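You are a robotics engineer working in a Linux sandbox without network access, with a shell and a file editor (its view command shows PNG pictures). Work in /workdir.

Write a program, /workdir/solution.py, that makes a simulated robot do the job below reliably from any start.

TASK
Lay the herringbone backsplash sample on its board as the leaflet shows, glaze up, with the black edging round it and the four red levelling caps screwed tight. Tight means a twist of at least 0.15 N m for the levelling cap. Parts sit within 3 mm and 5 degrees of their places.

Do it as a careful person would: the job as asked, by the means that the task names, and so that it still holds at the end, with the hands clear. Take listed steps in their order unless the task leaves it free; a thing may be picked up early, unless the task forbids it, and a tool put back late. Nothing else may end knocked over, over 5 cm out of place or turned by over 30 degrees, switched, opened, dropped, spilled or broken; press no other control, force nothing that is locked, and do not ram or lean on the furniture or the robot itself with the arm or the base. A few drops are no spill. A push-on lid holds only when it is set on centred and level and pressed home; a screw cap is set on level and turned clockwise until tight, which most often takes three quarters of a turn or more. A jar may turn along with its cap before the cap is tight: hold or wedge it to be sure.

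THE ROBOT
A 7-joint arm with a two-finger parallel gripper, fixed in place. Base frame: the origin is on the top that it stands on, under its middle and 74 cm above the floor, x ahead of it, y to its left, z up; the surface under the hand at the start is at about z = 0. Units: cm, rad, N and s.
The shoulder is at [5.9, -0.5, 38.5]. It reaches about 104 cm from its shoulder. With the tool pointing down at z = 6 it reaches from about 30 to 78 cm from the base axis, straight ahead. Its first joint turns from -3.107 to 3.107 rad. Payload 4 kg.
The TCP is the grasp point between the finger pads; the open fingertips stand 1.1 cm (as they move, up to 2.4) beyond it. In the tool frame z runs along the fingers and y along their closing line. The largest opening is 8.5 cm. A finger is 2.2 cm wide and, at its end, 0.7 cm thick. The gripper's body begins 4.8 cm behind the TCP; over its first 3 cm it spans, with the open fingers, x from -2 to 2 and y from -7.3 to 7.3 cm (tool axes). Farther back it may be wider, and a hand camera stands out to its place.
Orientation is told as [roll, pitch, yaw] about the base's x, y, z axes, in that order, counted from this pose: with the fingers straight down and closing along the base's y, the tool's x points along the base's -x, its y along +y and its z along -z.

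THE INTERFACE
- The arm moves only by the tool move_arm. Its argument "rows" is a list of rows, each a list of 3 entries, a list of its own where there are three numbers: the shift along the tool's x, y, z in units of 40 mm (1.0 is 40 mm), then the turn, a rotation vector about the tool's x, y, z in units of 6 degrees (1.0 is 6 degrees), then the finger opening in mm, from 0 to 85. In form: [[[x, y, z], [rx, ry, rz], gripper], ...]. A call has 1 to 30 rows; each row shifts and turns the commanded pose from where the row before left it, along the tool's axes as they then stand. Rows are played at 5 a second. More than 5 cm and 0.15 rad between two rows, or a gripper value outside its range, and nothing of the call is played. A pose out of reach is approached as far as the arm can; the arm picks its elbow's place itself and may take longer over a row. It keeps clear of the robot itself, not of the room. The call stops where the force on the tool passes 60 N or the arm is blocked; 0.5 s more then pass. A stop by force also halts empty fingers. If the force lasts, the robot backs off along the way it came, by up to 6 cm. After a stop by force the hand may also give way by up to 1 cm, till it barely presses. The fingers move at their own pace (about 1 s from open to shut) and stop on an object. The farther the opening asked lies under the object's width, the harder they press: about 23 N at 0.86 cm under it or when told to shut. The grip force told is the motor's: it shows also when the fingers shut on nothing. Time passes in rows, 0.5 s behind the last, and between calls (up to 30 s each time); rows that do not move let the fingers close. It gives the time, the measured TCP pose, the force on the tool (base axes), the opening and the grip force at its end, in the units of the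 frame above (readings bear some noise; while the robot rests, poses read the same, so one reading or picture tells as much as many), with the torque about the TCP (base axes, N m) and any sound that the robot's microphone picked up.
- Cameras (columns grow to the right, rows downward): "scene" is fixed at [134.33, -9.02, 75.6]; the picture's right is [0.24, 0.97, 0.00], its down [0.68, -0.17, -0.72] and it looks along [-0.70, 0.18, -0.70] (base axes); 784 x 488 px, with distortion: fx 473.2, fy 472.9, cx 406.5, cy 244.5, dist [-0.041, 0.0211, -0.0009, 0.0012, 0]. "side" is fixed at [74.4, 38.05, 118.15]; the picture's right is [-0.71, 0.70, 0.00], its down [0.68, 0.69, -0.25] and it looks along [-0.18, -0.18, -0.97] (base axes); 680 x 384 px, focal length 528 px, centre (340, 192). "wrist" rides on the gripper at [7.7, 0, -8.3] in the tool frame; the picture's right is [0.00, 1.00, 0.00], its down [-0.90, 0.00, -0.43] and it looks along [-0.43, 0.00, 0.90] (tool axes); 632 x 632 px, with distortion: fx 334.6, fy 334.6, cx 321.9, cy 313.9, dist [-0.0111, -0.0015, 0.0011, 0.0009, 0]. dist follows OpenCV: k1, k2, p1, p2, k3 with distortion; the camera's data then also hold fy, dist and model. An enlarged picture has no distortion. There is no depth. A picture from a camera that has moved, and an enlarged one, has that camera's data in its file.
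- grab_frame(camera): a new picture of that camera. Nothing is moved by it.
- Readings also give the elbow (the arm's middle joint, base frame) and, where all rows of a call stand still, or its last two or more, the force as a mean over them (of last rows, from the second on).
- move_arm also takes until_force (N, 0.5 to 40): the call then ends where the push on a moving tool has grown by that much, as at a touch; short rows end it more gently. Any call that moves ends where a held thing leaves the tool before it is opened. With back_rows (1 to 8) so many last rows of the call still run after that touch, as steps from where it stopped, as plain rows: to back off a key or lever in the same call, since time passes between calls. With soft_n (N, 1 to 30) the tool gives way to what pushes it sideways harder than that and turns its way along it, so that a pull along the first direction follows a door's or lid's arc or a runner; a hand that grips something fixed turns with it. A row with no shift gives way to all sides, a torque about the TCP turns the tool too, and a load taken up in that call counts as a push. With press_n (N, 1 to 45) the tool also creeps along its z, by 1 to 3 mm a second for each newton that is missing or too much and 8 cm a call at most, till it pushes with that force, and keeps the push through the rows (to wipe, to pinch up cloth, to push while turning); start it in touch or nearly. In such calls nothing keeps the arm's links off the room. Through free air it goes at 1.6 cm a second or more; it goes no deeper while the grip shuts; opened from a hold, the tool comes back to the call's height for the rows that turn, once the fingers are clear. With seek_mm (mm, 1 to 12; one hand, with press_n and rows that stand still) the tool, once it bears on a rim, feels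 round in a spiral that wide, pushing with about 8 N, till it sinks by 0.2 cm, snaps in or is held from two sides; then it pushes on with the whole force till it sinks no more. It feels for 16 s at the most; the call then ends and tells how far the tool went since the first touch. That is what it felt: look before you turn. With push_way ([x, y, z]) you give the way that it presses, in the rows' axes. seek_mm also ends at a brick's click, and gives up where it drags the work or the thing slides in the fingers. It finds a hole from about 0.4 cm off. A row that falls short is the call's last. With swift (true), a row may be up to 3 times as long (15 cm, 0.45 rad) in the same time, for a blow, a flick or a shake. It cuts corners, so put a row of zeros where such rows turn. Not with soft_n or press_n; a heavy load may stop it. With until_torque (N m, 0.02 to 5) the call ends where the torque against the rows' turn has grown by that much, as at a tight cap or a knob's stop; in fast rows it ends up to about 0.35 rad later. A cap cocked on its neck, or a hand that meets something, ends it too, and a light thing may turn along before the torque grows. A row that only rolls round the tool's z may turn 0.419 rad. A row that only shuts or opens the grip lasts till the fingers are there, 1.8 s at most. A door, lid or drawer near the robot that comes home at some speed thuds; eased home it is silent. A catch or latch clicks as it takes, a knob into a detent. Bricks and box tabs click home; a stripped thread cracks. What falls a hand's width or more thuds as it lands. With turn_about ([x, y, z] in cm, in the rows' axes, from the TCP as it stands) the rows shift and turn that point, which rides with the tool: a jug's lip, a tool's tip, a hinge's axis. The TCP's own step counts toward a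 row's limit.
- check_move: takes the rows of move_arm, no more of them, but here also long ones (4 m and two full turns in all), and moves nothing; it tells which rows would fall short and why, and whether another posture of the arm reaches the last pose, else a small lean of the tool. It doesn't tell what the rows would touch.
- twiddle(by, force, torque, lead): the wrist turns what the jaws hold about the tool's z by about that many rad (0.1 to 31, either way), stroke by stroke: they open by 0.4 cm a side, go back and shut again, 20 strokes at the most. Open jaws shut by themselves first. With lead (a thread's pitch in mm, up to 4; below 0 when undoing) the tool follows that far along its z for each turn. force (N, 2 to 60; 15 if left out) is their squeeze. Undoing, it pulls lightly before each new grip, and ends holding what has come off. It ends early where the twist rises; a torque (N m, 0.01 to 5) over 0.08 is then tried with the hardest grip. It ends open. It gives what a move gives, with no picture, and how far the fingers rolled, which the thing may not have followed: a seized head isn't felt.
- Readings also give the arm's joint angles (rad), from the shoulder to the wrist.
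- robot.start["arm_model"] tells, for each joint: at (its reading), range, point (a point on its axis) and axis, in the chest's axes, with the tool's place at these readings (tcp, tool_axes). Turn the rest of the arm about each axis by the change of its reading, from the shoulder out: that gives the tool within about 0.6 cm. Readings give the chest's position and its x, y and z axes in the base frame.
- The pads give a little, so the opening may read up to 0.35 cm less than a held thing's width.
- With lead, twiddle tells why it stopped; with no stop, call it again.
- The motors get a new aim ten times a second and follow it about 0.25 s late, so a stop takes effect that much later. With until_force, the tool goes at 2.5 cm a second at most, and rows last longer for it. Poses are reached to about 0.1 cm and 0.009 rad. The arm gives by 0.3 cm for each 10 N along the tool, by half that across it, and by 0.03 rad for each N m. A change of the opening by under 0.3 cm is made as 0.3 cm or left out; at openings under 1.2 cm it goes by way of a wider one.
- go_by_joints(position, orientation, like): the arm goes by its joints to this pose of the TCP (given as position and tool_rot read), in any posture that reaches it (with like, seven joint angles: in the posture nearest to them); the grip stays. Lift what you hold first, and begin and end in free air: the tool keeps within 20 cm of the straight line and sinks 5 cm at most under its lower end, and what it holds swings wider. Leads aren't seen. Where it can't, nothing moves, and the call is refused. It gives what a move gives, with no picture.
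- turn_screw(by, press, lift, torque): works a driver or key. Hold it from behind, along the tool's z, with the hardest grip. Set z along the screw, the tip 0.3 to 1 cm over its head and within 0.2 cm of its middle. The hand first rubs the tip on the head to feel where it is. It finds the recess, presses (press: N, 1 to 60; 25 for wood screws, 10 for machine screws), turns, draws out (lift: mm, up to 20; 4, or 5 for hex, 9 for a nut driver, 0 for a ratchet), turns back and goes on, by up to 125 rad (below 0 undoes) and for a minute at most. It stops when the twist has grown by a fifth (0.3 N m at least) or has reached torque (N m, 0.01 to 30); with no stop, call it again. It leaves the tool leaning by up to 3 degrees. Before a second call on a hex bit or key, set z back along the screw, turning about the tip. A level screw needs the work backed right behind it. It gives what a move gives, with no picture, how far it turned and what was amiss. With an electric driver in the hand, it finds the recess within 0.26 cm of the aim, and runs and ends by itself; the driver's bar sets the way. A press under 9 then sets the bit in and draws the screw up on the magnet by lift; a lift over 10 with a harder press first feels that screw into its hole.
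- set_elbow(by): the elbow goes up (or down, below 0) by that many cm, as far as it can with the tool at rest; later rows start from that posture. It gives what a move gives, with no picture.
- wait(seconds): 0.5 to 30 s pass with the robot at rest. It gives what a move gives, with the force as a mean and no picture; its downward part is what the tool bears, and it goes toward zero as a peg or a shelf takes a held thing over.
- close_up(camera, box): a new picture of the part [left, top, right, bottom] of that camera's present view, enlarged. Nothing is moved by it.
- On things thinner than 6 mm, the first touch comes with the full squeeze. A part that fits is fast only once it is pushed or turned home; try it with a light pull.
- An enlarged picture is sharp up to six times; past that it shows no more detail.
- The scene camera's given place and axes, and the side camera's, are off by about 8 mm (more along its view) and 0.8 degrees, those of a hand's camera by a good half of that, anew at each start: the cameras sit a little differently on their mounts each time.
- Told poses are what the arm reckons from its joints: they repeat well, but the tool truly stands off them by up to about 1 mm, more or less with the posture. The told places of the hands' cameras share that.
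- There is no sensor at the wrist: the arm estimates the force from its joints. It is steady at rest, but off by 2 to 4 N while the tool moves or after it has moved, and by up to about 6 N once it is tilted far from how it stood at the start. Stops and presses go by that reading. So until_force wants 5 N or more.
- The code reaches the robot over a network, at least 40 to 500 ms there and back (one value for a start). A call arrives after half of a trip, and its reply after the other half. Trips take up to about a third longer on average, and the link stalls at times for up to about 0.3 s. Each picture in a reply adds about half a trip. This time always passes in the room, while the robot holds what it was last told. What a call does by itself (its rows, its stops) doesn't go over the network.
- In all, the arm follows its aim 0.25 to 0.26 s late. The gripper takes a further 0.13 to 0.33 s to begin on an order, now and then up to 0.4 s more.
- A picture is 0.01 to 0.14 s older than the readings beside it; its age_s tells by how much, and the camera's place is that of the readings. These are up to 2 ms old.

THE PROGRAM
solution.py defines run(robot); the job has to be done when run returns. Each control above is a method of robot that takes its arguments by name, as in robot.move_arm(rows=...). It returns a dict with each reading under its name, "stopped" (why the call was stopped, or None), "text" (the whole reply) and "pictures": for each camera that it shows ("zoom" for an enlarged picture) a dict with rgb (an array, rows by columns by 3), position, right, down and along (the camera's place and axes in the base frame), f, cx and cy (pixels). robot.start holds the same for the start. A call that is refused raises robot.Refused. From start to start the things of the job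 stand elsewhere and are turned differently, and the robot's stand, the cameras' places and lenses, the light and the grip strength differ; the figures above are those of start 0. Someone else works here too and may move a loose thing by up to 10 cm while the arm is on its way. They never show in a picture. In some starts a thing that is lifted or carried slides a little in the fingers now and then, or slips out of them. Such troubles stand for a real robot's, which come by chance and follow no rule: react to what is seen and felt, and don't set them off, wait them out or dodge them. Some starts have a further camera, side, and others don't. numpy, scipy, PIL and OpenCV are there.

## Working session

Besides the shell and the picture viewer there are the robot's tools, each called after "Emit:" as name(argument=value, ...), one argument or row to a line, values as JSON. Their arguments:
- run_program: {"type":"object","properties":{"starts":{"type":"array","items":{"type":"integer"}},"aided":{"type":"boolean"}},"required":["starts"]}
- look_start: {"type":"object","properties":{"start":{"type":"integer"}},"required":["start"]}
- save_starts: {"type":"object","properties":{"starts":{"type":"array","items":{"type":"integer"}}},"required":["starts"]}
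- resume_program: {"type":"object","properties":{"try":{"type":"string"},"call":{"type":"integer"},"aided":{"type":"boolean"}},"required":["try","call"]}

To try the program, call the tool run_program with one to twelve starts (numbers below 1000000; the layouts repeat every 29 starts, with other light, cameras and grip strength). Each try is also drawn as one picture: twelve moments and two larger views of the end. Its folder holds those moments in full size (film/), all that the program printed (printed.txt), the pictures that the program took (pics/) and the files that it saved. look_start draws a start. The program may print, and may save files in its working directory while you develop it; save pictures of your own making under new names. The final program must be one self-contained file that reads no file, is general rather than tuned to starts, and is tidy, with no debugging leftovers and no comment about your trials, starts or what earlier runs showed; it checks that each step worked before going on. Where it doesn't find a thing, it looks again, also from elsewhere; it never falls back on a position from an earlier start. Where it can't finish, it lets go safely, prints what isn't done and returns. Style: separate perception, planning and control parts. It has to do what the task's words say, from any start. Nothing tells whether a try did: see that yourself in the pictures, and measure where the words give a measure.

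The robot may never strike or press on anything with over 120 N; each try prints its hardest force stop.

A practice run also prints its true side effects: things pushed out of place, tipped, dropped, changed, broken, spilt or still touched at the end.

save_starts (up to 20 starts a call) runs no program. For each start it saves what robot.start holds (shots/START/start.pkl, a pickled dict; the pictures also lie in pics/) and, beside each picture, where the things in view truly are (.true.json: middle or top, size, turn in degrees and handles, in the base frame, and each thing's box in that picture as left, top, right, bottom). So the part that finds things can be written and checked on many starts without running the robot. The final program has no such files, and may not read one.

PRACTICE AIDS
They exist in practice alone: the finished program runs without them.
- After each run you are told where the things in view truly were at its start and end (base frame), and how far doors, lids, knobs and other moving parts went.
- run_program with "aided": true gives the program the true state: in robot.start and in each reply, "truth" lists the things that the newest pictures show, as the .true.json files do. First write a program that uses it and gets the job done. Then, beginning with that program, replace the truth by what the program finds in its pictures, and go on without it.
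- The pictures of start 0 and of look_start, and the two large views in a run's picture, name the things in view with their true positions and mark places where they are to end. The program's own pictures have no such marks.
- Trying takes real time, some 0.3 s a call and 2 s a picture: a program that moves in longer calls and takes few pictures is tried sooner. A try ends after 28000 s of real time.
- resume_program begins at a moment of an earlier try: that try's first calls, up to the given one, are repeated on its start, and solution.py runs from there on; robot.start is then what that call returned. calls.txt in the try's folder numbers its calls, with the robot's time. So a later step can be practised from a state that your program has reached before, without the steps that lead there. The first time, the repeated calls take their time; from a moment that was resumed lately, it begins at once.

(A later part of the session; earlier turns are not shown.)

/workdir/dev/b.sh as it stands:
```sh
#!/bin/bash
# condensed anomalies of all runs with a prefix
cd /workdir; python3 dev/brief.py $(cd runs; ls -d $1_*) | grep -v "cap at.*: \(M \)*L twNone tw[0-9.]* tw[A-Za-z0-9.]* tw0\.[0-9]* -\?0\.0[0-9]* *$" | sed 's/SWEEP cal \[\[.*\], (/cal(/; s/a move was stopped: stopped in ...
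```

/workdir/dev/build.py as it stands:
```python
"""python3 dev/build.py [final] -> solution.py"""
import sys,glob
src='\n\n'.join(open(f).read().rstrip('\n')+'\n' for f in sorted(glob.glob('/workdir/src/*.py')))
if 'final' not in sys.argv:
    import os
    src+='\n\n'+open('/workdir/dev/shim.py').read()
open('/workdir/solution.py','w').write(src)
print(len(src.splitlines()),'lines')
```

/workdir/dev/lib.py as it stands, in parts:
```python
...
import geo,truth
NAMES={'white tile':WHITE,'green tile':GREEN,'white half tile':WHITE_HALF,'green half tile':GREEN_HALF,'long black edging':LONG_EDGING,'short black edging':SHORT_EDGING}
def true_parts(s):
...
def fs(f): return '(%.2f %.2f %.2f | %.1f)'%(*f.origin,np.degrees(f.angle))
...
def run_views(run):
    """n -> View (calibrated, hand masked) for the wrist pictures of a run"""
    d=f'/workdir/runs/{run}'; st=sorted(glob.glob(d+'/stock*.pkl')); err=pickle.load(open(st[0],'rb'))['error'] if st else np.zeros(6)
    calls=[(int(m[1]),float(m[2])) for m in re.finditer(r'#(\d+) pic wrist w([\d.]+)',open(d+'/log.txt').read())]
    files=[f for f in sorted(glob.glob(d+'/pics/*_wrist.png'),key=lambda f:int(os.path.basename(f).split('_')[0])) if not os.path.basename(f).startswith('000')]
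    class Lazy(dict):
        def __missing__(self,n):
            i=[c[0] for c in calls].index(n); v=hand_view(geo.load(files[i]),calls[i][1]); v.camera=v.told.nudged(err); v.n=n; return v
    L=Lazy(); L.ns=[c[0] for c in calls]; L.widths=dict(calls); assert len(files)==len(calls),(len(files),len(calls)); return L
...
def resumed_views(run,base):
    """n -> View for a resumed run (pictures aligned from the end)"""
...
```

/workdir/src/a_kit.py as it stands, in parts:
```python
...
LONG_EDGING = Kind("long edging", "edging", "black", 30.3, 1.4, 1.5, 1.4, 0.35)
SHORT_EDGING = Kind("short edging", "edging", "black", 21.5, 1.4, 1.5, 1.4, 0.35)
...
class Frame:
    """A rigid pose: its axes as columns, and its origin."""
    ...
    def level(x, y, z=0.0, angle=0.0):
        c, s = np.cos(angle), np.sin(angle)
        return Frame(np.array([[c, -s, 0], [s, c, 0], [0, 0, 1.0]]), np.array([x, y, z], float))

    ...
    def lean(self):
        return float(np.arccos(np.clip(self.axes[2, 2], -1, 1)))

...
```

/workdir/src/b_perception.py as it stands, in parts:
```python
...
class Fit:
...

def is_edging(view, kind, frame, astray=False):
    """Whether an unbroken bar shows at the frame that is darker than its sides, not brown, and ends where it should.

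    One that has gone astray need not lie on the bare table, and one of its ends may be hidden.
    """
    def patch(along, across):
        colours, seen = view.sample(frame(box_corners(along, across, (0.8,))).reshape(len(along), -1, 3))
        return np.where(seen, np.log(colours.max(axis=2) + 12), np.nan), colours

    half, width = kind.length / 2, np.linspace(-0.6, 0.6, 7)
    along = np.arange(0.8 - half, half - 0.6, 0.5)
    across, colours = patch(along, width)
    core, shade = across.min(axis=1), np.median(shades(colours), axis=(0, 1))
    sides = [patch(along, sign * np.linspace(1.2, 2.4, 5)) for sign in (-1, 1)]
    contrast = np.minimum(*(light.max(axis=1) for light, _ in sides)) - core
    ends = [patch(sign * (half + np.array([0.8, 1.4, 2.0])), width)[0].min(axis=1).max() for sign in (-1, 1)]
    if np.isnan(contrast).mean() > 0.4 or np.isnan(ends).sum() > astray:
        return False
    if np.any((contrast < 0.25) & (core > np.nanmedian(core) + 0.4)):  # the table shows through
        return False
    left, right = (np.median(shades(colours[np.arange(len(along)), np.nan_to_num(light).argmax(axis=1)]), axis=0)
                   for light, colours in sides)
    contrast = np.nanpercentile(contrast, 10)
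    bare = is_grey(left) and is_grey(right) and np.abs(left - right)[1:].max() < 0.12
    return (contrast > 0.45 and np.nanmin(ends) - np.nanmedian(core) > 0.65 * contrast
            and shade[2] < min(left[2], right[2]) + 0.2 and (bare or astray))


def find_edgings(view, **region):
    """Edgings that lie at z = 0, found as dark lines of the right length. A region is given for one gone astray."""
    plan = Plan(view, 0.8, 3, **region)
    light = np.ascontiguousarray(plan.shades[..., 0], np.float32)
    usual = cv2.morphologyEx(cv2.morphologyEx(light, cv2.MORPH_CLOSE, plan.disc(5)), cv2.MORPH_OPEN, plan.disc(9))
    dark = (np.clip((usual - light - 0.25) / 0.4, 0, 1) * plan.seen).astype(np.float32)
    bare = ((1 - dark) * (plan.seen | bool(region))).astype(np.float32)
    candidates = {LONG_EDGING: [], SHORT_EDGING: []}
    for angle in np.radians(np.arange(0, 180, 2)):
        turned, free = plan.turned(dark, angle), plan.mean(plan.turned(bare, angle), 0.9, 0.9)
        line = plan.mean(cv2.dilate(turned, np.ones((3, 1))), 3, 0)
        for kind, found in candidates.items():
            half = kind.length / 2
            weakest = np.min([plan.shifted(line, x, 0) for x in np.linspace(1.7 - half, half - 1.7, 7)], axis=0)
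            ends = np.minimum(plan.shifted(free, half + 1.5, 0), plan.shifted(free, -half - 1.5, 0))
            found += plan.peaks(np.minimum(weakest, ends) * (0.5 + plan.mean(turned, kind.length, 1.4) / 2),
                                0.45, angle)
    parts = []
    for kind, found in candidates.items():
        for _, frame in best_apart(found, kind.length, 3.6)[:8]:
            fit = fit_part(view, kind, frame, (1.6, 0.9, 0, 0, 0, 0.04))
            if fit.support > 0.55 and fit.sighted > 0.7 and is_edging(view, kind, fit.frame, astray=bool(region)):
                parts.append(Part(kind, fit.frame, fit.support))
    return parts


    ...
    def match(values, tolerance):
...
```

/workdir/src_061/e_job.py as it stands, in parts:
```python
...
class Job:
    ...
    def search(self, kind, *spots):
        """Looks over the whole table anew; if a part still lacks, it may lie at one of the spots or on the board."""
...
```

```bash
cd /workdir; cat dev/shim.py; grep -l "find_stray" dev/*.py; grep -h -i "trace.*edging" runs/0[4-6]*/log.txt | head -20
```

```text
# ---- dev shim
import time as _t, os as _os, pickle as _pk, sys as _sys
_log=open('log.txt','w'); _n=[0]; _depth=[0]; _truth=[None]
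def _f(v):
    if isinstance(v,Frame):
        if v.axes[2,2]<0:
            c=coordinates(v); return '<%.2f %.2f %.2f h%.2f p%.2f r%.2f>'%tuple(c)
        return '(%.2f %.2f %.2f|%.1f%s)'%(*v.origin,np.degrees(v.angle),' lean%.3f'%v.lean if v.lean>.002 else '')
    if isinstance(v,Part): return v.kind.name+_f(v.frame)+'*'*int(v.astray)
    if isinstance(v,Kind): return v.name
    if isinstance(v,Fit): return 'Fit%s s%.2f/%.2f'%(_f(v.frame),v.support,v.sighted)
    if isinstance(v,Move): return '%s %s hold%s o%.1f -> %s c%.1f'%('SLIDE' if v.track else 'NUDGE' if v.nudges else 'LAY' if v.place else 'SHIFT',_f(v.part),_f(v.hold),v.opening,_f(v.goal),v.cost)
    if isinstance(v,View): return 'view%s'%getattr(v,'n','')
    if isinstance(v,(float,np.floating)): return '%.3f'%v
    if isinstance(v,np.ndarray): return str(v.round(3).tolist()) if v.size<10 else 'arr'
    if isinstance(v,(list,tuple)): return '['+', '.join(map(_f,v))+']' if len(v)<8 else '[%d]'%len(v)
    if isinstance(v,(Job,Arm,Planner)): return ''
    return str(v)[:150]
def _say(*a): print(' '*_depth[0]+' '.join(a),file=_log,flush=True)
def _wrap(owner,name,args=True,enter=True,only=None):
    g=globals(); fn=g[name] if owner is None else getattr(owner,name)
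    def w(*a,**k):
        if only and _sys._getframe(1).f_code.co_name not in only: return fn(*a,**k)
        txt=name+' '+(' '.join(map(_f,a)) if args else '')
        if enter: _say('>',txt)
        _depth[0]+=1; t=_t.process_time()
        try: r=fn(*a,**k)
        except Hindered as e:
            _depth[0]-=1; _say('!',name,str(e)[:200]); raise
        except Exception as e:
            import traceback; _depth[0]-=1; _say('!',name,'EXC',repr(e)[:200]); print(traceback.format_exc(),file=_texts,flush=True); raise
        _depth[0]-=1; t=_t.process_time()-t
        if r is not None or not enter: _say('=',name if enter else txt,'->',_f(r),'[%.1fs]'%t if t>1 else '')
        return r
    if owner is None: g[name]=w
    else: setattr(owner,name,w)
_do0=Arm._do
def _do(self,control,**k):
    _n[0]+=1; r=_do0(self,control,**k)
    if 'truth' in r and r.get('pictures'):
        tr=r['truth']; tr=tr['things'] if isinstance(tr,dict) else tr
        near=[t for t in tr if np.linalg.norm(np.array(t['centre'][:2])-self.pose.origin[:2])<9]
        _say('  truth',*['%s %s y%s t%s;'%(t['name'],t['centre'],t['yaw'],t.get('tilt')) for t in near])
    if control=='close_up': _say('#%d zoom'%_n[0],str(k['box'])); return r
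    if control=='grab_frame': _say('#%d pic %s w%.2f'%(_n[0],k['camera'],self.width))
    else: _say('#%d'%_n[0],control[:5],'t%.0f'%r['time'],_f(self.pose),'F%s'%r['contact_force'],'M%.2f w%.2f'%(r['moment'][2],r['gripper_width']),'q3 %.2f q7 %.2f'%(r['joint angles'][2],r['joint angles'][6]),(r.get('stopped') or '')[:110],str(r.get('sound') or r.get('sounds') or ''))
    if control!='grab_frame' and (control!='move_arm' or r.get('stopped')): print('#%d'%_n[0],r['text'],file=_texts,flush=True)
    return r
Arm._do=_do; _texts=open('texts.txt','w')
_look0=Arm.look
def _look(self):
    v=_look0(self); v.n=_n[0]; return v
Arm.look=_look
for _m in [m for m in vars(Job) if m[0]!='_' and m not in ('travel','look_at','look_at_part','look','look_at_board','without_load','lift','over_goal','act','work','attempt','undone','high_pose')]: _wrap(Job,_m,args=_m not in ('take_stock','calibrate'))
_wrap(None,'fit_held',enter=False); _wrap(Planner,'next_move',args=False,enter=False); _wrap(Arm,'twist',enter=False)
for _m in ('find_board','find_leaflet','calibrate','find_stray','board_is_at'): _wrap(None,_m,args=False,enter=False)
_jobs=[m for m in vars(Job) if m!='update']+['board_is_at','is_in_place']
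_wrap(None,'is_in_place',enter=False)
for _m in ('fit_part','fit_board','fit_resting'): _wrap(None,_m,enter=False,only=_jobs)
_er=edging_roll
def edging_roll(views,part):
    _pk.dump(dict(views=[{k:(vars(x) if isinstance(x,Frame) else x.astype(np.uint8) if k=='rgb' else x) for k,x in vars(v).items()} for v in views],frame=vars(part.frame),length=part.kind.length),open('roll%d.pkl'%_n[0],'wb'))
    return _er(views,part)
_ts=Job.take_stock
def _take(self,views):
    _ts(self,views)
    for p in self.scene.loose: _say('   ',_f(p),'%.2f'%p.score)
    _pk.dump(dict(board=vars(self.scene.board),leaflet=vars(self.scene.leaflet),loose=[(p.kind.name,vars(p.frame)) for p in self.scene.loose],error=self.arm.camera_error,views=[v.n for v in views]),open('stock%d.pkl'%_n[0],'wb'))
Job.take_stock=_take
_up=Job.update
def _update(self,view):
    before={p:(p.kind,p.frame) for p in self.scene.loose}; _up(self,view)
    for p in self.scene.loose:
        if p not in before: _say('   new',_f(p),'%.2f'%p.score)
        elif np.linalg.norm(p.frame.origin-before[p][1].origin)>.3 or p.kind is not before[p][0]: _say('   moved',_f(before[p][1]),_f(p))
    for p in before:
        if p not in self.scene.loose: _say('   gone',_f(p))
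Job.update=_update
if _os.path.exists('/workdir/dev/extra.py'): exec(open('/workdir/dev/extra.py').read())
dev/brief.py
dev/shim.py
dev/t25.py
dev/t31.py
dev/t32.py
 > trace  long edging(38.35 -4.05 1.60|0.0)* <37.58 -4.68 7.90 h0.78 p-0.00 r-0.00>
 > trace  short edging(56.62 -1.96 1.60|0.0)* <56.59 -1.98 10.37 h-0.79 p-0.00 r-0.00>
 > trace  short edging(56.58 -1.63 2.85|134.0 lean0.052)* <56.69 -1.74 5.61 h-0.80 p-0.05 r-0.00>
 > trace  short edging(56.62 -1.92 1.91|134.2 lean0.032)* <56.69 -1.99 5.07 h-0.80 p-0.03 r-0.00>
 > trace  short edging(56.69 -1.97 2.09|134.4 lean0.027)* <56.18 -1.18 4.99 h-0.80 p-0.03 r-0.08>
 > trace  short edging(56.58 -1.90 2.23|134.5)* <56.58 -1.90 5.19 h-0.79 p-0.00 r0.00>
 > trace  short edging(56.70 -1.66 2.85|133.6 lean0.081)* <15.94 36.62 42.03 h1.31 p0.20 r-0.00>
 > trace  short edging(56.60 -2.00 1.60|134.0)* <15.77 36.62 42.04 h1.31 p0.20 r-0.00>
 > trace  short edging(56.64 -2.01 1.60|134.6)* <51.61 3.02 5.38 h-0.80 p0.00 r0.00>
 > trace  short edging(56.64 -2.01 1.60|134.6)* <56.64 -2.01 5.03 h-0.79 p-0.00 r-0.00>
 > trace  short edging(56.64 -2.01 1.60|134.6)* <55.94 -1.30 5.03 h-0.79 p-0.00 r-0.00>
 > trace  short edging(56.64 -2.01 1.60|134.6)* <55.17 -0.51 5.03 h-0.79 p-0.00 r-0.00>
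 > trace  short edging(56.64 -2.01 1.60|134.6)* <15.82 36.73 41.96 h1.31 p0.20 r-0.00>
 > trace  short edging(56.64 -2.01 1.60|134.6)* <51.70 2.98 5.38 h0.78 p0.00 r0.00>
 > trace  short edging(56.64 -2.01 1.60|134.6)* <56.64 -2.01 5.03 h-0.79 p-0.00 r-0.00>
 > trace  short edging(56.64 -2.01 1.60|134.6)* <55.94 -1.30 5.03 h-0.79 p-0.00 r-0.00>
 > trace  short edging(56.64 -2.01 1.60|134.6)* <55.17 -0.51 5.03 h-0.79 p-0.00 r-0.00>
 > trace  short edging(56.60 -2.00 1.60|134.0)* <15.77 36.64 42.02 h1.31 p0.20 r-0.00>
 > trace  short edging(56.64 -2.05 1.60|134.6)* <51.52 3.10 5.36 h-0.79 p-0.00 r0.00>
 > trace  short edging(56.64 -2.05 1.60|134.6)* <55.44 -0.28 4.96 h-0.79 p-0.00 r-0.16>
```

```bash
cd /workdir/dev; cat > t73.py <<'E'
from lib import *
import json
src=open('/workdir/src_061/b_perception.py').read(); i=src.index('def is_edging'); j=src.index('def find_edgings')
exec(src[i:j].replace('def is_edging','def old_is_edging'))
tot=[0,0,0]
for d in sorted(glob.glob('/workdir/runs/0[2-6]*')):
    run=os.path.basename(d)
    if not os.path.exists(d+'/log.txt'): continue
    L=open(d+'/log.txt').read().split('\n')
    cases=[]; kind=None; pics=[]
    for line in L:
        m=re.match(r'\s*> trace\s+(.*?)\(',line)
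        if m: kind=NAMES.get(m[1].replace(' edging',' black edging')); pics=[]
        m=re.search(r'#(\d+) pic wrist',line)
        if m: pics.append(int(m[1]))
        m=re.search(r'= find_stray\s+-> \(([-\d.]+) ([-\d.]+) ([-\d.]+)\|([-\d.]+)( lean([\d.]+))?',line)
        if m and kind in (LONG_EDGING,SHORT_EDGING) and not (m[6] and float(m[6])>0.02): cases.append((kind,pics[-2:],Frame.level(*map(float,m.groups()[:3]),np.radians(float(m[4])))))
    if not cases: continue
    try: V=run_views(run)
    except Exception as e:
        try: V=resumed_views(run,run)
        except Exception as e: print(run,'skip'); continue
    for kind,ns,f in cases:
        for n in ns:
            try: v=V[n]
            except Exception: continue
            a,b=old_is_edging(v,kind,f,True),is_edging(v,kind,f,True); tot[0]+=1; tot[1]+=bool(a); tot[2]+=bool(b)
            if a!=b: print(run,n,kind.name,fs(f),a,b)
print(tot)
E
python3 t73.py 2>&1 | grep -v Warn | tail -40
```

```text
[228, 191, 191]
```

```bash
cd /workdir; ls dev/extra.py 2>/dev/null; python3 dev/build.py; cp -r src src_068
```

```text
2527 lines
```

Emit:
run_program(
  starts=[3073,3077,3100,3101,3102,3103,3104,3105,3106,3107],
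)

```text
start 3073: the program ran to its end; ended at 1371 s after 507 calls; force stops 0; side effects: none; picture: runs/068_start3073/film.png
truly, at the start (base frame, cm): tile sample board middle [55.9, 22.4, 2.1], turned 132.0 degrees; white half tile middle [48.5, 50.1, 0.5], turned 150.0 degrees; white tile middle [85.1, 13.5, 0.5], turned 152.0 degrees; white tile middle [94.8, 4.0, 0.5], turned -21.0 degrees; white tile middle [77.3, 6.4, 0.5], turned 145.0 degrees; white tile middle [90.9, -5.4, 0.5], turned 137.0 degrees; white half tile middle [44.3, 43.3, 0.5], turned 140.0 degrees; green tile middle [69.2, 1.5, 0.5], turned -52.0 degrees; green half tile middle [36.3, 40.2, 0.5], turned 0.0 degrees; green tile middle [82.8, -8.6, 0.5], turned 150.0 degrees; green tile middle [62.9, -12.7, 0.5], turned -70.0 degrees; green half tile middle [30.7, 31.0, 0.5], turned 143.0 degrees; green tile middle [73.6, -23.0, 0.5], turned 31.0 degrees; short black edging middle [35.1, 49.8, 0.8], turned 135.0 degrees; short black edging middle [17.0, 34.7, 0.8], turned 118.0 degrees; long black edging middle [26.7, 54.0, 0.8], turned 135.0 degrees
truly, at the end (base frame, cm): tile sample board middle [55.9, 22.4, 2.1], turned 132.0 degrees; white half tile middle [50.7, 17.6, 2.1], turned 132.0 degrees; white tile middle [57.0, 30.7, 2.1], turned -138.0 degrees; white tile middle [49.3, 31.0, 2.1], turned 43.0 degrees; white tile middle [63.9, 15.1, 2.1], turned -137.0 degrees; white tile middle [56.3, 15.3, 2.1], turned -138.0 degrees; white half tile middle [62.6, 28.5, 2.1], turned 132.0 degrees; green tile middle [68.1, 22.6, 2.1], turned -48.0 degrees; green half tile middle [57.8, 9.6, 2.1], turned -48.0 degrees; green tile middle [45.1, 23.6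, 2.1], turned 132.0 degrees; green tile middle [52.8, 23.2, 2.1], turned -47.0 degrees; green half tile middle [55.3, 36.5, 2.1], turned 132.0 degrees; green tile middle [60.4, 22.8, 2.1], turned -48.0 degrees; short black edging middle [66.2, 12.2, 2.4], turned 132.0 degrees; short black edging middle [46.7, 33.5, 2.4], turned 132.0 degrees; long black edging middle [48.0, 15.1, 2.4], turned 42.0 degrees

start 3077: the program ran to its end; ended at 1363 s after 517 calls; force stops 0; side effects: none; picture: runs/068_start3077/film.png
truly, at the start (base frame, cm): tile sample board middle [53.8, 18.4, 2.1], turned 135.0 degrees; white half tile middle [58.7, 38.9, 0.5], turned -51.0 degrees; white tile middle [80.5, 12.1, 0.5], turned 155.0 degrees; white tile middle [93.0, -1.0, 0.5], turned 40.0 degrees; white tile middle [77.2, 2.5, 0.5], turned 146.0 degrees; white tile middle [91.0, -14.0, 0.5], turned 134.0 degrees; white half tile middle [46.0, 40.2, 0.5], turned 108.0 degrees; green tile middle [67.0, -5.3, 0.5], turned 160.0 degrees; green half tile middle [13.4, 51.2, 0.5], turned 94.0 degrees; green tile middle [85.2, -23.7, 0.5], turned -138.0 degrees; green tile middle [67.5, -27.3, 0.5], turned 156.0 degrees; green half tile middle [18.6, 28.0, 0.5], turned -50.0 degrees; green tile middle [78.6, -11.6, 0.5], turned 141.0 degrees; short black edging middle [30.6, 40.1, 0.8], turned 127.0 degrees; short black edging middle [28.0, 48.1, 0.8], turned 137.0 degrees; long black edging middle [23.1, 50.4, 0.8], turned 135.0 degrees
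truly, at the end (base frame, cm): tile sample board middle [53.8, 18.5, 2.1], turned 135.0 degrees; white half tile middle [60.2, 24.8, 2.1], turned -45.0 degrees; white tile middle [54.5, 26.8, 2.1], turned -135.0 degrees; white tile middle [54.5, 11.6, 2.1], turned 45.0 degrees; white tile middle [62.1, 11.5, 2.1], turned -135.0 degrees; white tile middle [46.8, 26.7, 2.1], turned -136.0 degrees; white half tile middle [48.8, 13.4, 2.1], turned 135.0 degrees; green tile middle [58.3, 19.1, 2.1], turned 135.0 degrees; green half tile middle [56.4, 5.7, 2.1], turned 135.0 degrees; green tile middle [43.0, 19.1, 2.1], turned 135.0 degrees; green tile middle [65.9, 19.1, 2.1], turned 136.0 degrees; green half tile middle [52.6, 32.5, 2.1], turned -46.0 degrees; green tile middle [50.6, 19.1, 2.1], turned 135.0 degrees; short black edging middle [44.1, 29.2, 2.4], turned 135.0 degrees; short black edging middle [64.5, 8.7, 2.4], turned 135.0 degrees; long black edging middle [46.2, 10.8, 2.4], turned 45.0 degrees

start 3100: the program ran to its end; ended at 1252 s after 448 calls; force stops 0; side effects: none; picture: runs/068_start3100/film.png
truly, at the start (base frame, cm): tile sample board middle [50.1, 2.8, 2.1], turned 89.0 degrees; white half tile middle [58.7, 25.1, 0.5], turned 111.0 degrees; white tile middle [63.6, -21.0, 0.5], turned 94.0 degrees; white tile middle [64.6, -37.5, 0.5], turned 106.0 degrees; white tile middle [55.6, -21.7, 0.5], turned 93.0 degrees; white tile middle [55.3, -35.4, 0.5], turned 91.0 degrees; white half tile middle [50.1, 25.0, 0.5], turned 89.0 degrees; green tile middle [47.8, -20.5, 0.5], turned 88.0 degrees; green half tile middle [31.8, 35.5, 0.5], turned 119.0 degrees; green tile middle [26.7, -24.2, 0.5],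 turned -62.0 degrees; green tile middle [40.2, -26.5, 0.5], turned 98.0 degrees; green half tile middle [39.1, 26.2, 0.5], turned 80.0 degrees; green tile middle [28.4, -42.0, 0.5], turned 100.0 degrees; short black edging middle [58.7, 42.7, 0.8], turned 100.0 degrees; short black edging middle [59.5, 52.4, 0.8], turned -90.0 degrees; long black edging middle [30.8, 47.7, 0.8], turned -84.0 degrees
truly, at the end (base frame, cm): tile sample board middle [50.1, 2.8, 2.1], turned 89.0 degrees; white half tile middle [59.2, 2.6, 2.1], turned 89.0 degrees; white tile middle [51.3, 13.5, 2.1], turned 178.0 degrees; white tile middle [50.8, -8.0, 2.1], turned 179.0 degrees; white tile middle [45.6, -2.5, 2.1], turned 180.0 degrees; white tile middle [56.5, 8.1, 2.1], turned 179.0 degrees; white half tile middle [42.9, 2.9, 2.1], turned 89.0 degrees; green tile middle [43.1, 11.1, 2.1], turned -91.0 degrees; green half tile middle [59.4, 13.4, 2.1], turned 88.0 degrees; green tile middle [59.0, -5.5, 2.1], turned -91.0 degrees; green tile middle [48.4, 5.5, 2.1], turned -91.0 degrees; green half tile middle [42.7, -7.9, 2.1], turned 87.0 degrees; green tile middle [53.7, 0.0, 2.1], turned -91.0 degrees; short black edging middle [50.4, -11.7, 2.4], turned 89.0 degrees; short black edging middle [51.0, 17.3, 2.4], turned -91.0 degrees; long black edging middle [39.3, 3.0, 2.4], turned -1.0 degrees

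start 3101: the program ran to its end; ended at 1321 s after 479 calls; force stops 0; side effects: none; picture: runs/068_start3101/film.png
truly, at the start (base frame, cm): tile sample board middle [48.6, 6.4, 2.1], turned 92.0 degrees; white half tile middle [66.7, 34.2, 0.5], turned -104.0 degrees; white tile middle [68.5, -12.0, 0.5], turned -77.0 degrees; white tile middle [65.4, -38.1, 0.5], turned 85.0 degrees; white tile middle [57.8, -20.8, 0.5], turned -125.0 degrees; white tile middle [58.3, -37.0, 0.5], turned 90.0 degrees; white half tile middle [66.0, 15.6, 0.5], turned 97.0 degrees; green tile middle [46.4, -22.4, 0.5], turned 88.0 degrees; green half tile middle [32.2, 35.8, 0.5], turned -175.0 degrees; green tile middle [45.8, -38.7, 0.5], turned 23.0 degrees; green tile middle [39.0, -23.1, 0.5], turned 81.0 degrees; green half tile middle [40.8, 27.3, 0.5], turned -80.0 degrees; green tile middle [25.9, -35.1, 0.5], turned 179.0 degrees; short black edging middle [52.4, 40.9, 0.8], turned 89.0 degrees; short black edging middle [52.0, 45.5, 0.8], turned 98.0 degrees; long black edging middle [54.1, 53.9, 0.8], turned -98.0 degrees
truly, at the end (base frame, cm): tile sample board middle [48.6, 6.4, 2.1], turned 92.0 degrees; white half tile middle [57.7, 6.7, 2.1], turned -87.0 degrees; white tile middle [44.4, 0.8, 2.1], turned 2.0 degrees; white tile middle [54.8, 12.0, 2.1], turned -178.0 degrees; white tile middle [49.2, 17.1, 2.1], turned -178.0 degrees; white tile middle [50.0, -4.4, 2.1], turned -178.0 degrees; white half tile middle [41.5, 6.1, 2.1], turned 93.0 degrees; green tile middle [52.4, 3.8, 2.1], turned -87.0 degrees; green half tile middle [41.8, -4.7, 2.1], turned -178.0 degrees; green tile middle [57.9, -1.4, 2.1], turned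 -88.0 degrees; green tile middle [41.2, 14.1, 2.1], turned -87.0 degrees; green half tile middle [57.3, 17.5, 2.1], turned -87.0 degrees; green tile middle [46.8, 9.0, 2.1], turned -88.0 degrees; short black edging middle [48.9, 20.9, 2.4], turned 92.0 degrees; short black edging middle [49.9, -8.1, 2.4], turned 92.0 degrees; long black edging middle [37.8, 5.9, 2.4], turned 2.0 degrees

start 3102: the program ran to its end; ended at 1407 s after 549 calls; force stops 0; side effects: none; picture: runs/068_start3102/film.png
truly, at the start (base frame, cm): tile sample board middle [55.9, 22.4, 2.1], turned 132.0 degrees; white half tile middle [48.5, 50.1, 0.5], turned 150.0 degrees; white tile middle [85.1, 13.5, 0.5], turned 152.0 degrees; white tile middle [94.8, 4.0, 0.5], turned -21.0 degrees; white tile middle [77.3, 6.4, 0.5], turned 145.0 degrees; white tile middle [90.9, -5.4, 0.5], turned 137.0 degrees; white half tile middle [44.3, 43.3, 0.5], turned 140.0 degrees; green tile middle [69.2, 1.5, 0.5], turned -52.0 degrees; green half tile middle [36.3, 40.2, 0.5], turned 0.0 degrees; green tile middle [82.8, -8.6, 0.5], turned 150.0 degrees; green tile middle [62.9, -12.7, 0.5], turned -70.0 degrees; green half tile middle [30.7, 31.0, 0.5], turned 143.0 degrees; green tile middle [73.6, -23.0, 0.5], turned 31.0 degrees; short black edging middle [35.1, 49.8, 0.8], turned 135.0 degrees; short black edging middle [17.0, 34.7, 0.8], turned 118.0 degrees; long black edging middle [26.7, 54.0, 0.8], turned 135.0 degrees
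truly, at the end (base frame, cm): tile sample board middle [55.9, 22.4, 2.1], turned 132.0 degrees; white half tile middle [50.6, 17.6, 2.1], turned 133.0 degrees; white tile middle [56.9, 30.7, 2.1], turned -138.0 degrees; white tile middle [49.3, 31.0, 2.1], turned 42.0 degrees; white tile middle [63.8, 15.1, 2.1], turned -138.0 degrees; white tile middle [56.2, 15.4, 2.1], turned -138.0 degrees; white half tile middle [62.6, 28.5, 2.1], turned 132.0 degrees; green tile middle [68.0, 22.5, 2.1], turned -48.0 degrees; green half tile middle [57.9, 9.6, 2.1], turned -47.0 degrees; green tile middle [45.1, 23.6, 2.1], turned 133.0 degrees; green tile middle [52.8, 23.2, 2.1], turned -48.0 degrees; green half tile middle [55.3, 36.5, 2.1], turned 133.0 degrees; green tile middle [60.4, 22.9, 2.1], turned -47.0 degrees; short black edging middle [66.2, 12.2, 2.4], turned 133.0 degrees; short black edging middle [46.7, 33.6, 2.4], turned 132.0 degrees; long black edging middle [47.9, 15.1, 2.4], turned 42.0 degrees

start 3103: the program ran to its end; ended at 1520 s after 491 calls; force stops 0; side effects: none; picture: runs/068_start3103/film.png
truly, at the start (base frame, cm): tile sample board middle [53.0, 16.8, 2.1], turned 139.0 degrees; white half tile middle [42.7, 46.8, 0.5], turned -48.0 degrees; white tile middle [84.6, 12.1, 0.5], turned -37.0 degrees; white tile middle [94.7, -3.3, 0.5], turned -30.0 degrees; white tile middle [75.7, 4.0, 0.5], turned 119.0 degrees; white tile middle [86.8, -7.9, 0.5], turned 136.0 degrees; white half tile middle [35.4, 32.6, 0.5], turned -53.0 degrees; green tile middle [69.4, -3.2, 0.5], turned 145.0 degrees; green half tile middle [35.1, 42.9, 0.5], turned -54.0 degrees; green tile middle [82.7, -14.8, 0.5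], turned 143.0 degrees; green tile middle [63.9, -11.5, 0.5], turned 145.0 degrees; green half tile middle [26.8, 21.4, 0.5], turned 145.0 degrees; green tile middle [64.6, -26.6, 0.5], turned 125.0 degrees; short black edging middle [29.6, 45.3, 0.8], turned 132.0 degrees; short black edging middle [25.4, 49.6, 0.8], turned 135.0 degrees; long black edging middle [10.3, 44.3, 0.8], turned -58.0 degrees
truly, at the end (base frame, cm): tile sample board middle [53.0, 16.9, 2.1], turned 139.0 degrees; white half tile middle [59.0, 23.7, 2.1], turned -41.0 degrees; white tile middle [53.1, 25.2, 2.1], turned 50.0 degrees; white tile middle [45.4, 24.7, 2.1], turned 49.0 degrees; white tile middle [61.8, 10.5, 2.1], turned -131.0 degrees; white tile middle [54.1, 9.9, 2.1], turned -132.0 degrees; white half tile middle [48.3, 11.5, 2.1], turned -41.0 degrees; green tile middle [65.0, 18.4, 2.1], turned 139.0 degrees; green half tile middle [50.8, 30.8, 2.1], turned -41.0 degrees; green tile middle [42.1, 16.8, 2.1], turned 139.0 degrees; green tile middle [49.8, 17.3, 2.1], turned 140.0 degrees; green half tile middle [56.5, 4.4, 2.1], turned 139.0 degrees; green tile middle [57.4, 17.9, 2.1], turned 139.0 degrees; short black edging middle [64.4, 7.9, 2.4], turned 139.0 degrees; short black edging middle [42.6, 26.9, 2.4], turned 139.0 degrees; long black edging middle [45.9, 8.7, 2.4], turned -131.0 degrees

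start 3104: the program ran to its end; ended at 1265 s after 489 calls; force stops 0; side effects: none; picture: runs/068_start3104/film.png
truly, at the start (base frame, cm): tile sample board middle [55.8, 21.4, 2.1], turned 139.0 degrees; white half tile middle [28.9, 65.1, 0.5], turned 120.0 degrees; white tile middle [83.5, 16.3, 0.5], turned -143.0 degrees; white tile middle [97.7, 2.1, 0.5], turned 47.0 degrees; white tile middle [77.4, 7.4, 0.5], turned 134.0 degrees; white tile middle [86.0, -1.4, 0.5], turned 136.0 degrees; white half tile middle [46.1, 42.1, 0.5], turned 140.0 degrees; green tile middle [71.5, -0.3, 0.5], turned 120.0 degrees; green half tile middle [40.0, 35.7, 0.5], turned 126.0 degrees; green tile middle [83.0, -11.2, 0.5], turned 120.0 degrees; green tile middle [61.6, -14.9, 0.5], turned -98.0 degrees; green half tile middle [32.8, 31.2, 0.5], turned 105.0 degrees; green tile middle [71.4, -24.1, 0.5], turned -84.0 degrees; short black edging middle [26.4, 40.9, 0.8], turned 140.0 degrees; short black edging middle [29.8, 50.8, 0.8], turned 135.0 degrees; long black edging middle [26.7, 54.0, 0.8], turned 135.0 degrees
truly, at the end (base frame, cm): tile sample board middle [55.8, 21.4, 2.1], turned 139.0 degrees; white half tile middle [51.1, 16.0, 2.1], turned 137.0 degrees; white tile middle [48.3, 29.2, 2.1], turned -132.0 degrees; white tile middle [56.9, 14.5, 2.1], turned 49.0 degrees; white tile middle [64.6, 15.0, 2.1], turned -132.0 degrees; white tile middle [55.9, 29.7, 2.1], turned -130.0 degrees; white half tile middle [61.8, 28.2, 2.1], turned 139.0 degrees; green tile middle [67.9, 22.9, 2.1], turned 139.0 degrees; green half tile middle [53.6, 35.3, 2.1], turned 138.0 degrees; green tile middle [45.0, 21.4, 2.1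], turned 139.0 degrees; green tile middle [52.6, 21.9, 2.1], turned -41.0 degrees; green half tile middle [59.3, 8.9, 2.1], turned 49.0 degrees; green tile middle [60.2, 22.4, 2.1], turned -41.0 degrees; short black edging middle [67.2, 12.5, 2.4], turned 139.0 degrees; short black edging middle [45.5, 31.5, 2.4], turned 139.0 degrees; long black edging middle [48.6, 13.3, 2.4], turned 49.0 degrees

start 3105: the program ran to its end; ended at 1241 s after 475 calls; force stops 0; side effects: none; picture: runs/068_start3105/film.png
truly, at the start (base frame, cm): tile sample board middle [50.0, -20.5, 2.1], turned 96.0 degrees; white half tile middle [67.5, 9.4, 0.5], turned -156.0 degrees; white tile middle [66.2, -46.2, 0.5], turned 100.0 degrees; white tile middle [64.3, -59.8, 0.5], turned 100.0 degrees; white tile middle [55.6, -46.1, 0.5], turned 83.0 degrees; white tile middle [56.7, -62.4, 0.5], turned 86.0 degrees; white half tile middle [40.9, 9.6, 0.5], turned 7.0 degrees; green tile middle [48.4, -45.7, 0.5], turned 90.0 degrees; green half tile middle [31.5, 12.0, 0.5], turned 38.0 degrees; green tile middle [41.9, -60.9, 0.5], turned 95.0 degrees; green tile middle [39.5, -45.5, 0.5], turned 121.0 degrees; green half tile middle [30.5, 0.7, 0.5], turned 124.0 degrees; green tile middle [24.9, -59.4, 0.5], turned -104.0 degrees; short black edging middle [52.0, 15.3, 0.8], turned 90.0 degrees; short black edging middle [48.6, 23.2, 0.8], turned 88.0 degrees; long black edging middle [50.6, 27.4, 0.8], turned -92.0 degrees
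truly, at the end (base frame, cm): tile sample board middle [50.1, -20.5, 2.1], turned 96.0 degrees; white half tile middle [42.9, -21.3, 2.1], turned -174.0 degrees; white tile middle [55.9, -14.5, 2.1], turned -174.0 degrees; white tile middle [49.9, -9.6, 2.1], turned -174.0 degrees; white tile middle [52.1, -31.1, 2.1], turned -174.0 degrees; white tile middle [46.2, -26.3, 2.1], turned -174.0 degrees; white half tile middle [59.1, -19.5, 2.1], turned 6.0 degrees; green tile middle [42.1, -13.2, 2.1], turned 96.0 degrees; green half tile middle [57.9, -8.8, 2.1], turned 7.0 degrees; green tile middle [54.0, -22.8, 2.1], turned 97.0 degrees; green tile middle [59.9, -27.6, 2.1], turned 97.0 degrees; green half tile middle [44.0, -32.0, 2.1], turned 95.0 degrees; green tile middle [48.1, -18.0, 2.1], turned -84.0 degrees; short black edging middle [52.3, -34.8, 2.4], turned 96.0 degrees; short black edging middle [49.3, -6.1, 2.4], turned 96.0 degrees; long black edging middle [39.3, -21.6, 2.4], turned -174.0 degrees

start 3106: the program ran to its end; ended at 1574 s after 585 calls; force stops 0; side effects: none; picture: runs/068_start3106/film.png
truly, at the start (base frame, cm): tile sample board middle [53.8, 18.4, 2.1], turned 135.0 degrees; white half tile middle [58.7, 38.9, 0.5], turned -51.0 degrees; white tile middle [80.5, 12.1, 0.5], turned 155.0 degrees; white tile middle [93.0, -1.0, 0.5], turned 40.0 degrees; white tile middle [77.2, 2.5, 0.5], turned 146.0 degrees; white tile middle [91.0, -14.0, 0.5], turned 134.0 degrees; white half tile middle [46.0, 40.2, 0.5], turned 108.0 degrees; green tile middle [67.0, -5.3, 0.5], turned 160.0 degrees; green half tile middle [13.4, 51.2, 0.5], turned 94.0 degrees; green tile middle [85.2, -23.7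, 0.5], turned -138.0 degrees; green tile middle [67.5, -27.3, 0.5], turned 156.0 degrees; green half tile middle [18.6, 28.0, 0.5], turned -50.0 degrees; green tile middle [78.6, -11.6, 0.5], turned 141.0 degrees; short black edging middle [30.6, 40.1, 0.8], turned 127.0 degrees; short black edging middle [28.0, 48.1, 0.8], turned 137.0 degrees; long black edging middle [23.1, 50.4, 0.8], turned 135.0 degrees
truly, at the end (base frame, cm): tile sample board middle [53.8, 18.5, 2.1], turned 135.0 degrees; white half tile middle [60.2, 24.8, 2.1], turned -45.0 degrees; white tile middle [54.5, 26.7, 2.1], turned -135.0 degrees; white tile middle [54.4, 11.5, 2.1], turned 45.0 degrees; white tile middle [62.1, 11.5, 2.1], turned -136.0 degrees; white tile middle [46.9, 26.8, 2.1], turned -135.0 degrees; white half tile middle [48.7, 13.4, 2.1], turned 134.0 degrees; green tile middle [58.3, 19.1, 2.1], turned 135.0 degrees; green half tile middle [56.3, 5.8, 2.1], turned 135.0 degrees; green tile middle [43.0, 19.1, 2.1], turned 134.0 degrees; green tile middle [65.9, 19.1, 2.1], turned 135.0 degrees; green half tile middle [52.6, 32.5, 2.1], turned -45.0 degrees; green tile middle [50.7, 19.1, 2.1], turned 135.0 degrees; short black edging middle [44.1, 29.2, 2.4], turned 135.0 degrees; short black edging middle [64.5, 8.7, 2.4], turned 135.0 degrees; long black edging middle [46.2, 10.8, 2.4], turned 45.0 degrees

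start 3107: the program ran to its end; ended at 1369 s after 517 calls; force stops 0; side effects: none; picture: runs/068_start3107/film.png
truly, at the start (base frame, cm): tile sample board middle [53.8, 18.4, 2.1], turned 135.0 degrees; white half tile middle [57.8, 38.5, 0.5], turned -111.0 degrees; white tile middle [83.5, 10.0, 0.5], turned -152.0 degrees; white tile middle [93.1, -0.5, 0.5], turned -39.0 degrees; white tile middle [74.4, 3.0, 0.5], turned 135.0 degrees; white tile middle [84.1, -10.2, 0.5], turned 157.0 degrees; white half tile middle [44.4, 45.1, 0.5], turned -89.0 degrees; green tile middle [70.8, -3.5, 0.5], turned 130.0 degrees; green half tile middle [36.0, 31.8, 0.5], turned 60.0 degrees; green tile middle [78.9, -25.6, 0.5], turned -96.0 degrees; green tile middle [66.0, -9.7, 0.5], turned 129.0 degrees; green half tile middle [9.2, 50.3, 0.5], turned 170.0 degrees; green tile middle [58.8, -22.9, 0.5], turned -51.0 degrees; short black edging middle [26.8, 42.3, 0.8], turned 132.0 degrees; short black edging middle [30.1, 52.2, 0.8], turned 133.0 degrees; long black edging middle [23.1, 50.4, 0.8], turned 135.0 degrees
truly, at the end (base frame, cm): tile sample board middle [53.8, 18.5, 2.1], turned 135.0 degrees; white half tile middle [60.2, 24.9, 2.1], turned -135.0 degrees; white tile middle [54.4, 26.7, 2.1], turned -135.0 degrees; white tile middle [54.5, 11.5, 2.1], turned 45.0 degrees; white tile middle [62.1, 11.6, 2.1], turned -135.0 degrees; white tile middle [46.9, 26.8, 2.1], turned -135.0 degrees; white half tile middle [48.7, 13.4, 2.1], turned -46.0 degrees; green tile middle [50.6, 19.2, 2.1], turned 135.0 degrees; green half tile middle [52.5, 32.6, 2.1], turned 46.0 degrees; green tile middle [43.0, 19.1, 2.1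], turned -45.0 degrees; green tile middle [58.3, 19.2, 2.1], turned 135.0 degrees; green half tile middle [56.3, 5.9, 2.1], turned -135.0 degrees; green tile middle [65.9, 19.1, 2.1], turned -46.0 degrees; short black edging middle [64.6, 8.8, 2.4], turned 135.0 degrees; short black edging middle [44.0, 29.2, 2.4], turned 135.0 degrees; long black edging middle [46.1, 10.8, 2.4], turned 45.0 degrees
```

```bash
cd /workdir; bash dev/b.sh 068 260; cat dev/judge.py; head -c 900 dev/end59.txt; cat dev/ends.py
```

```text
== 068_start3073 t1371 cal(56.58 22.89 -0.00|132.3), 327] 
#95 t180 white tile at (-5.4, 5.4): S L SLIP TRACE#115 stray (76.39 4.88 0.00|136.6) L 0.020 
#135 t256 white tile at (10.8, 0.0): S L SLIP TRACE#157 stray (76.18 6.86 0.00|145.9) L -0.00 
== 068_start3077 t1363 cal(54.59 19.12 -0.00|135.0), 336] 
#148 t283 white half tile at (0.0, 8.1): L !#157[the part did not lie between the fingers as it should] {new white half tile(50.79 45.27 0.00)} L 0.010 
#220 t400 green half tile at (10.8, -8.1): L SLIP TRACE#231 stray (33.78 30.11 -0.00|163.6) L -0.01 
== 068_start3100 t1251 cal(50.93 2.63 0.00|88.8), 328] 
== 068_start3101 t1321 cal(49.61 6.31 0.00|92.1), 331] 
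#70 t150 white half tile at (0.0, -8.1): L !#79[the part did not lie between the fingers as it should] L 0.007 
#100 t201 white tile at (-5.4, 5.4): {new white half tile(66.88 8.19 0.00)} L 0.014 
#271 t511 long edging at (0.0, 11.8): L 0.097 0.487 NUDGE#301 0.487 -0.00 -0.01 
== 068_start3102 t1407 cal(56.69 23.09 0.00|132.5), 355] 
#31 t56 white tile at (-10.8, 0.0): L SLIP TRACE#41 stray (77.26 6.53 0.00|145.0) L 0.057 
#308 t549 long edging at (0.0, 11.8): L 0.459 0.079 NUDGE#335 0.479 -0.02 -0.03 
#379 t656 short edging at (14.4, 0.2): L 0.089 0.489 NUDGE#413 0.489 -0.04 -0.06 
== 068_start3103 t1519 cal(53.70 17.54 0.00|139.0), 338] 
== 068_start3104 t1264 cal(56.50 22.29 -0.00|138.7), 307] 
#95 t181 white tile at (-5.4, 5.4): S {new white tile(76.35 7.73 -0.00)} {gone white tile(75.30 8.21 0.00)} L 0.009 
== 068_start3105 t1240 cal(51.06 -20.48 0.00|96.1), 298] 
#197 t349 green half tile at (10.8, -8.1): {new green half tile(30.53 0.54 -0.00)} {gone green half tile(30.60 0.63 -0.00)} L 0.040 
#274 t472 long edging at (0.0, 11.8): L 0.469 0.079 NUDGE#301 0.479 -0.02 -0.04 
== 068_start3106 t1573 cal(54.35 18.96 -0.00|134.9), 332] 
#116 t241 white tile at (10.8, 0.0): S !#123[the fingers did not come down on the tile] {new white tile(94.86 -7.83 -0.00)} S L SLIP#152 !#152[a move was stopped: stopped in row 14: the held thing left the tool; t] PUTBACK !#153[a move was stopped: stopped in 
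#296 t590 green half tile at (-10.8, 8.1): L SLIP#306 !#306[a move was stopped: stopped in row 20: the held thing left the tool; t] PUTBACK !#307[a move was stopped: stopped in row 20: the held thing left the tool; t] TRACE#307 stray (49.59 12.17 2.51|29.6 lea
#375 t742 short edging at (14.4, 0.2): L SLIP TRACE#386 stray (33.79 37.74 -0.00|39.9) M TRACE#411 stray (32.59 36.89 0.00|40.0) L 0.089 0.489 NUDGE#451 0.459 -0.02 -0.07 
== 068_start3107 t1368 cal(54.36 19.29 -0.00|135.0), 338] 
#299 t516 long edging at (0.0, 11.8): L 0.069 0.499 NUDGE#331 0.469 -0.01 -0.01 
#400 t676 cap at (-8.1, 5.4): L twNone tw6.14 twNone tw2.63 twNone tw0.36 0.029 
# usage: judge.py file ; file lines: "start: board x y yaw; W x y z yaw; ..." pasted from the truth at the end
from lib import *
K={'W':WHITE,'G':GREEN,'w':WHITE_HALF,'g':GREEN_HALF,'S':SHORT_EDGING,'L':LONG_EDGING}
for line in open(sys.argv[1]):
    if not line.strip(): continue
    name,rest=line.split(':'); items=[x.split() for x in rest.split(';')]
    bx,by,ba=map(float,items[0][1:]); board=Frame.level(bx,by,0,np.radians(ba))*Frame.level(*-RIM_MIDDLE)
    used=set(); worst=(0,''); wa=0; wz=0
    for k,x,y,z,a in items[1:]:
        kind=K[k]; p=np.array([float(x),float(y)]); a=np.radians(float(a))+(QUARTER if kind.shape=='edging' else 0)
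        d,pl=min(((np.linalg.norm(place_frame(board,q).origin[:2]-p),q) for q in PLACES if q.kind is kind),key=lambda t:t[0]); used.add(pl)
        worst=max(worst,(d,kind.name)); wa=max(wa,np.degrees(np.abs(wrap(a-place_frame(board,pl).angle+kind.turns)).min())); wz=max(wz,abs(float(z)-(BED+kind.height/2)))
    print(name,'places',len(used),'worst %.1f mm (%s), %.0f deg, dz %.1f mm'%(worst[0]*10,worst[1],wa,wz*10))
3049: b 53.8 18.4 135; w 60.1 24.8 2.1 -135; W 54.5 26.7 2.1 -135; W 54.4 11.5 2.1 45; W 62.1 11.5 2.1 -135; W 46.8 26.7 2.1 -134; w 48.7 13.3 2.1 -45; G 50.6 19.1 2.1 136; g 52.5 32.5 2.1 44; G 43.0 19.1 2.1 -45; G 58.3 19.1 2.1 135; g 56.4 5.7 2.1 -135; G 65.9 19.1 2.1 -45; S 64.5 8.8 2.4 135; S 44.0 29.1 2.4 135; L 46.2 10.7 2.4 45
3050: b 46.7 25.5 135; w 41.6 20.4 2.1 135; W 47.4 33.8 2.1 45; W 39.8 33.8 2.1 44; W 47.4 18.6 2.1 -134; W 55.0 18.5 2.1 45; w 53.1 31.9 2.1 135; G 35.9 26.2 2.1 135; g 45.5 39.5 2.1 -134; G 58.9 26.1 2.1 -45; G 43.6 26.2 2.1 135; g 49.2 12.8 2.1 -137; G 51.2 26.2 2.1 135; S 57.5 15.8 2.4 135; S 37.0 36.2 2.4 135; L 39.0 17.9 2.4 45
3051: b 46.8 24.6 141; w 52.6 31.6 2.1 -40; W 48.2 17.8 2.1 -129; W 39.1 32.3 2.1 -130; W 46.7 33.0 2.1 -129; W 55.8 18.5 2.1 51; w 42.3 19.1 2.1 140; G 51.2 25.8 2.1 141; g 50.6 12.2 2.1 142; G 36.0 24.3 2.1 -40; G 43.6 25.0 2import sys,glob,os,cv2,numpy as np
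ims=[]
for r in sys.argv[1:]:
    f=sorted(glob.glob(f'/workdir/runs/{r}/pics/*_wrist.png'),key=lambda f:int(os.path.basename(f).split('_')[0]))[-1]
    im=cv2.imread(f)[20:470,90:560].copy(); cv2.putText(im,r[-4:],(5,22),0,0.7,(0,255,255),2); ims.append(im)
while len(ims)%3: ims.append(ims[0]*0)
cv2.imwrite('/workdir/dev/o.png',np.vstack([np.hstack(ims[i:i+3]) for i in range(0,len(ims),3)]))
```

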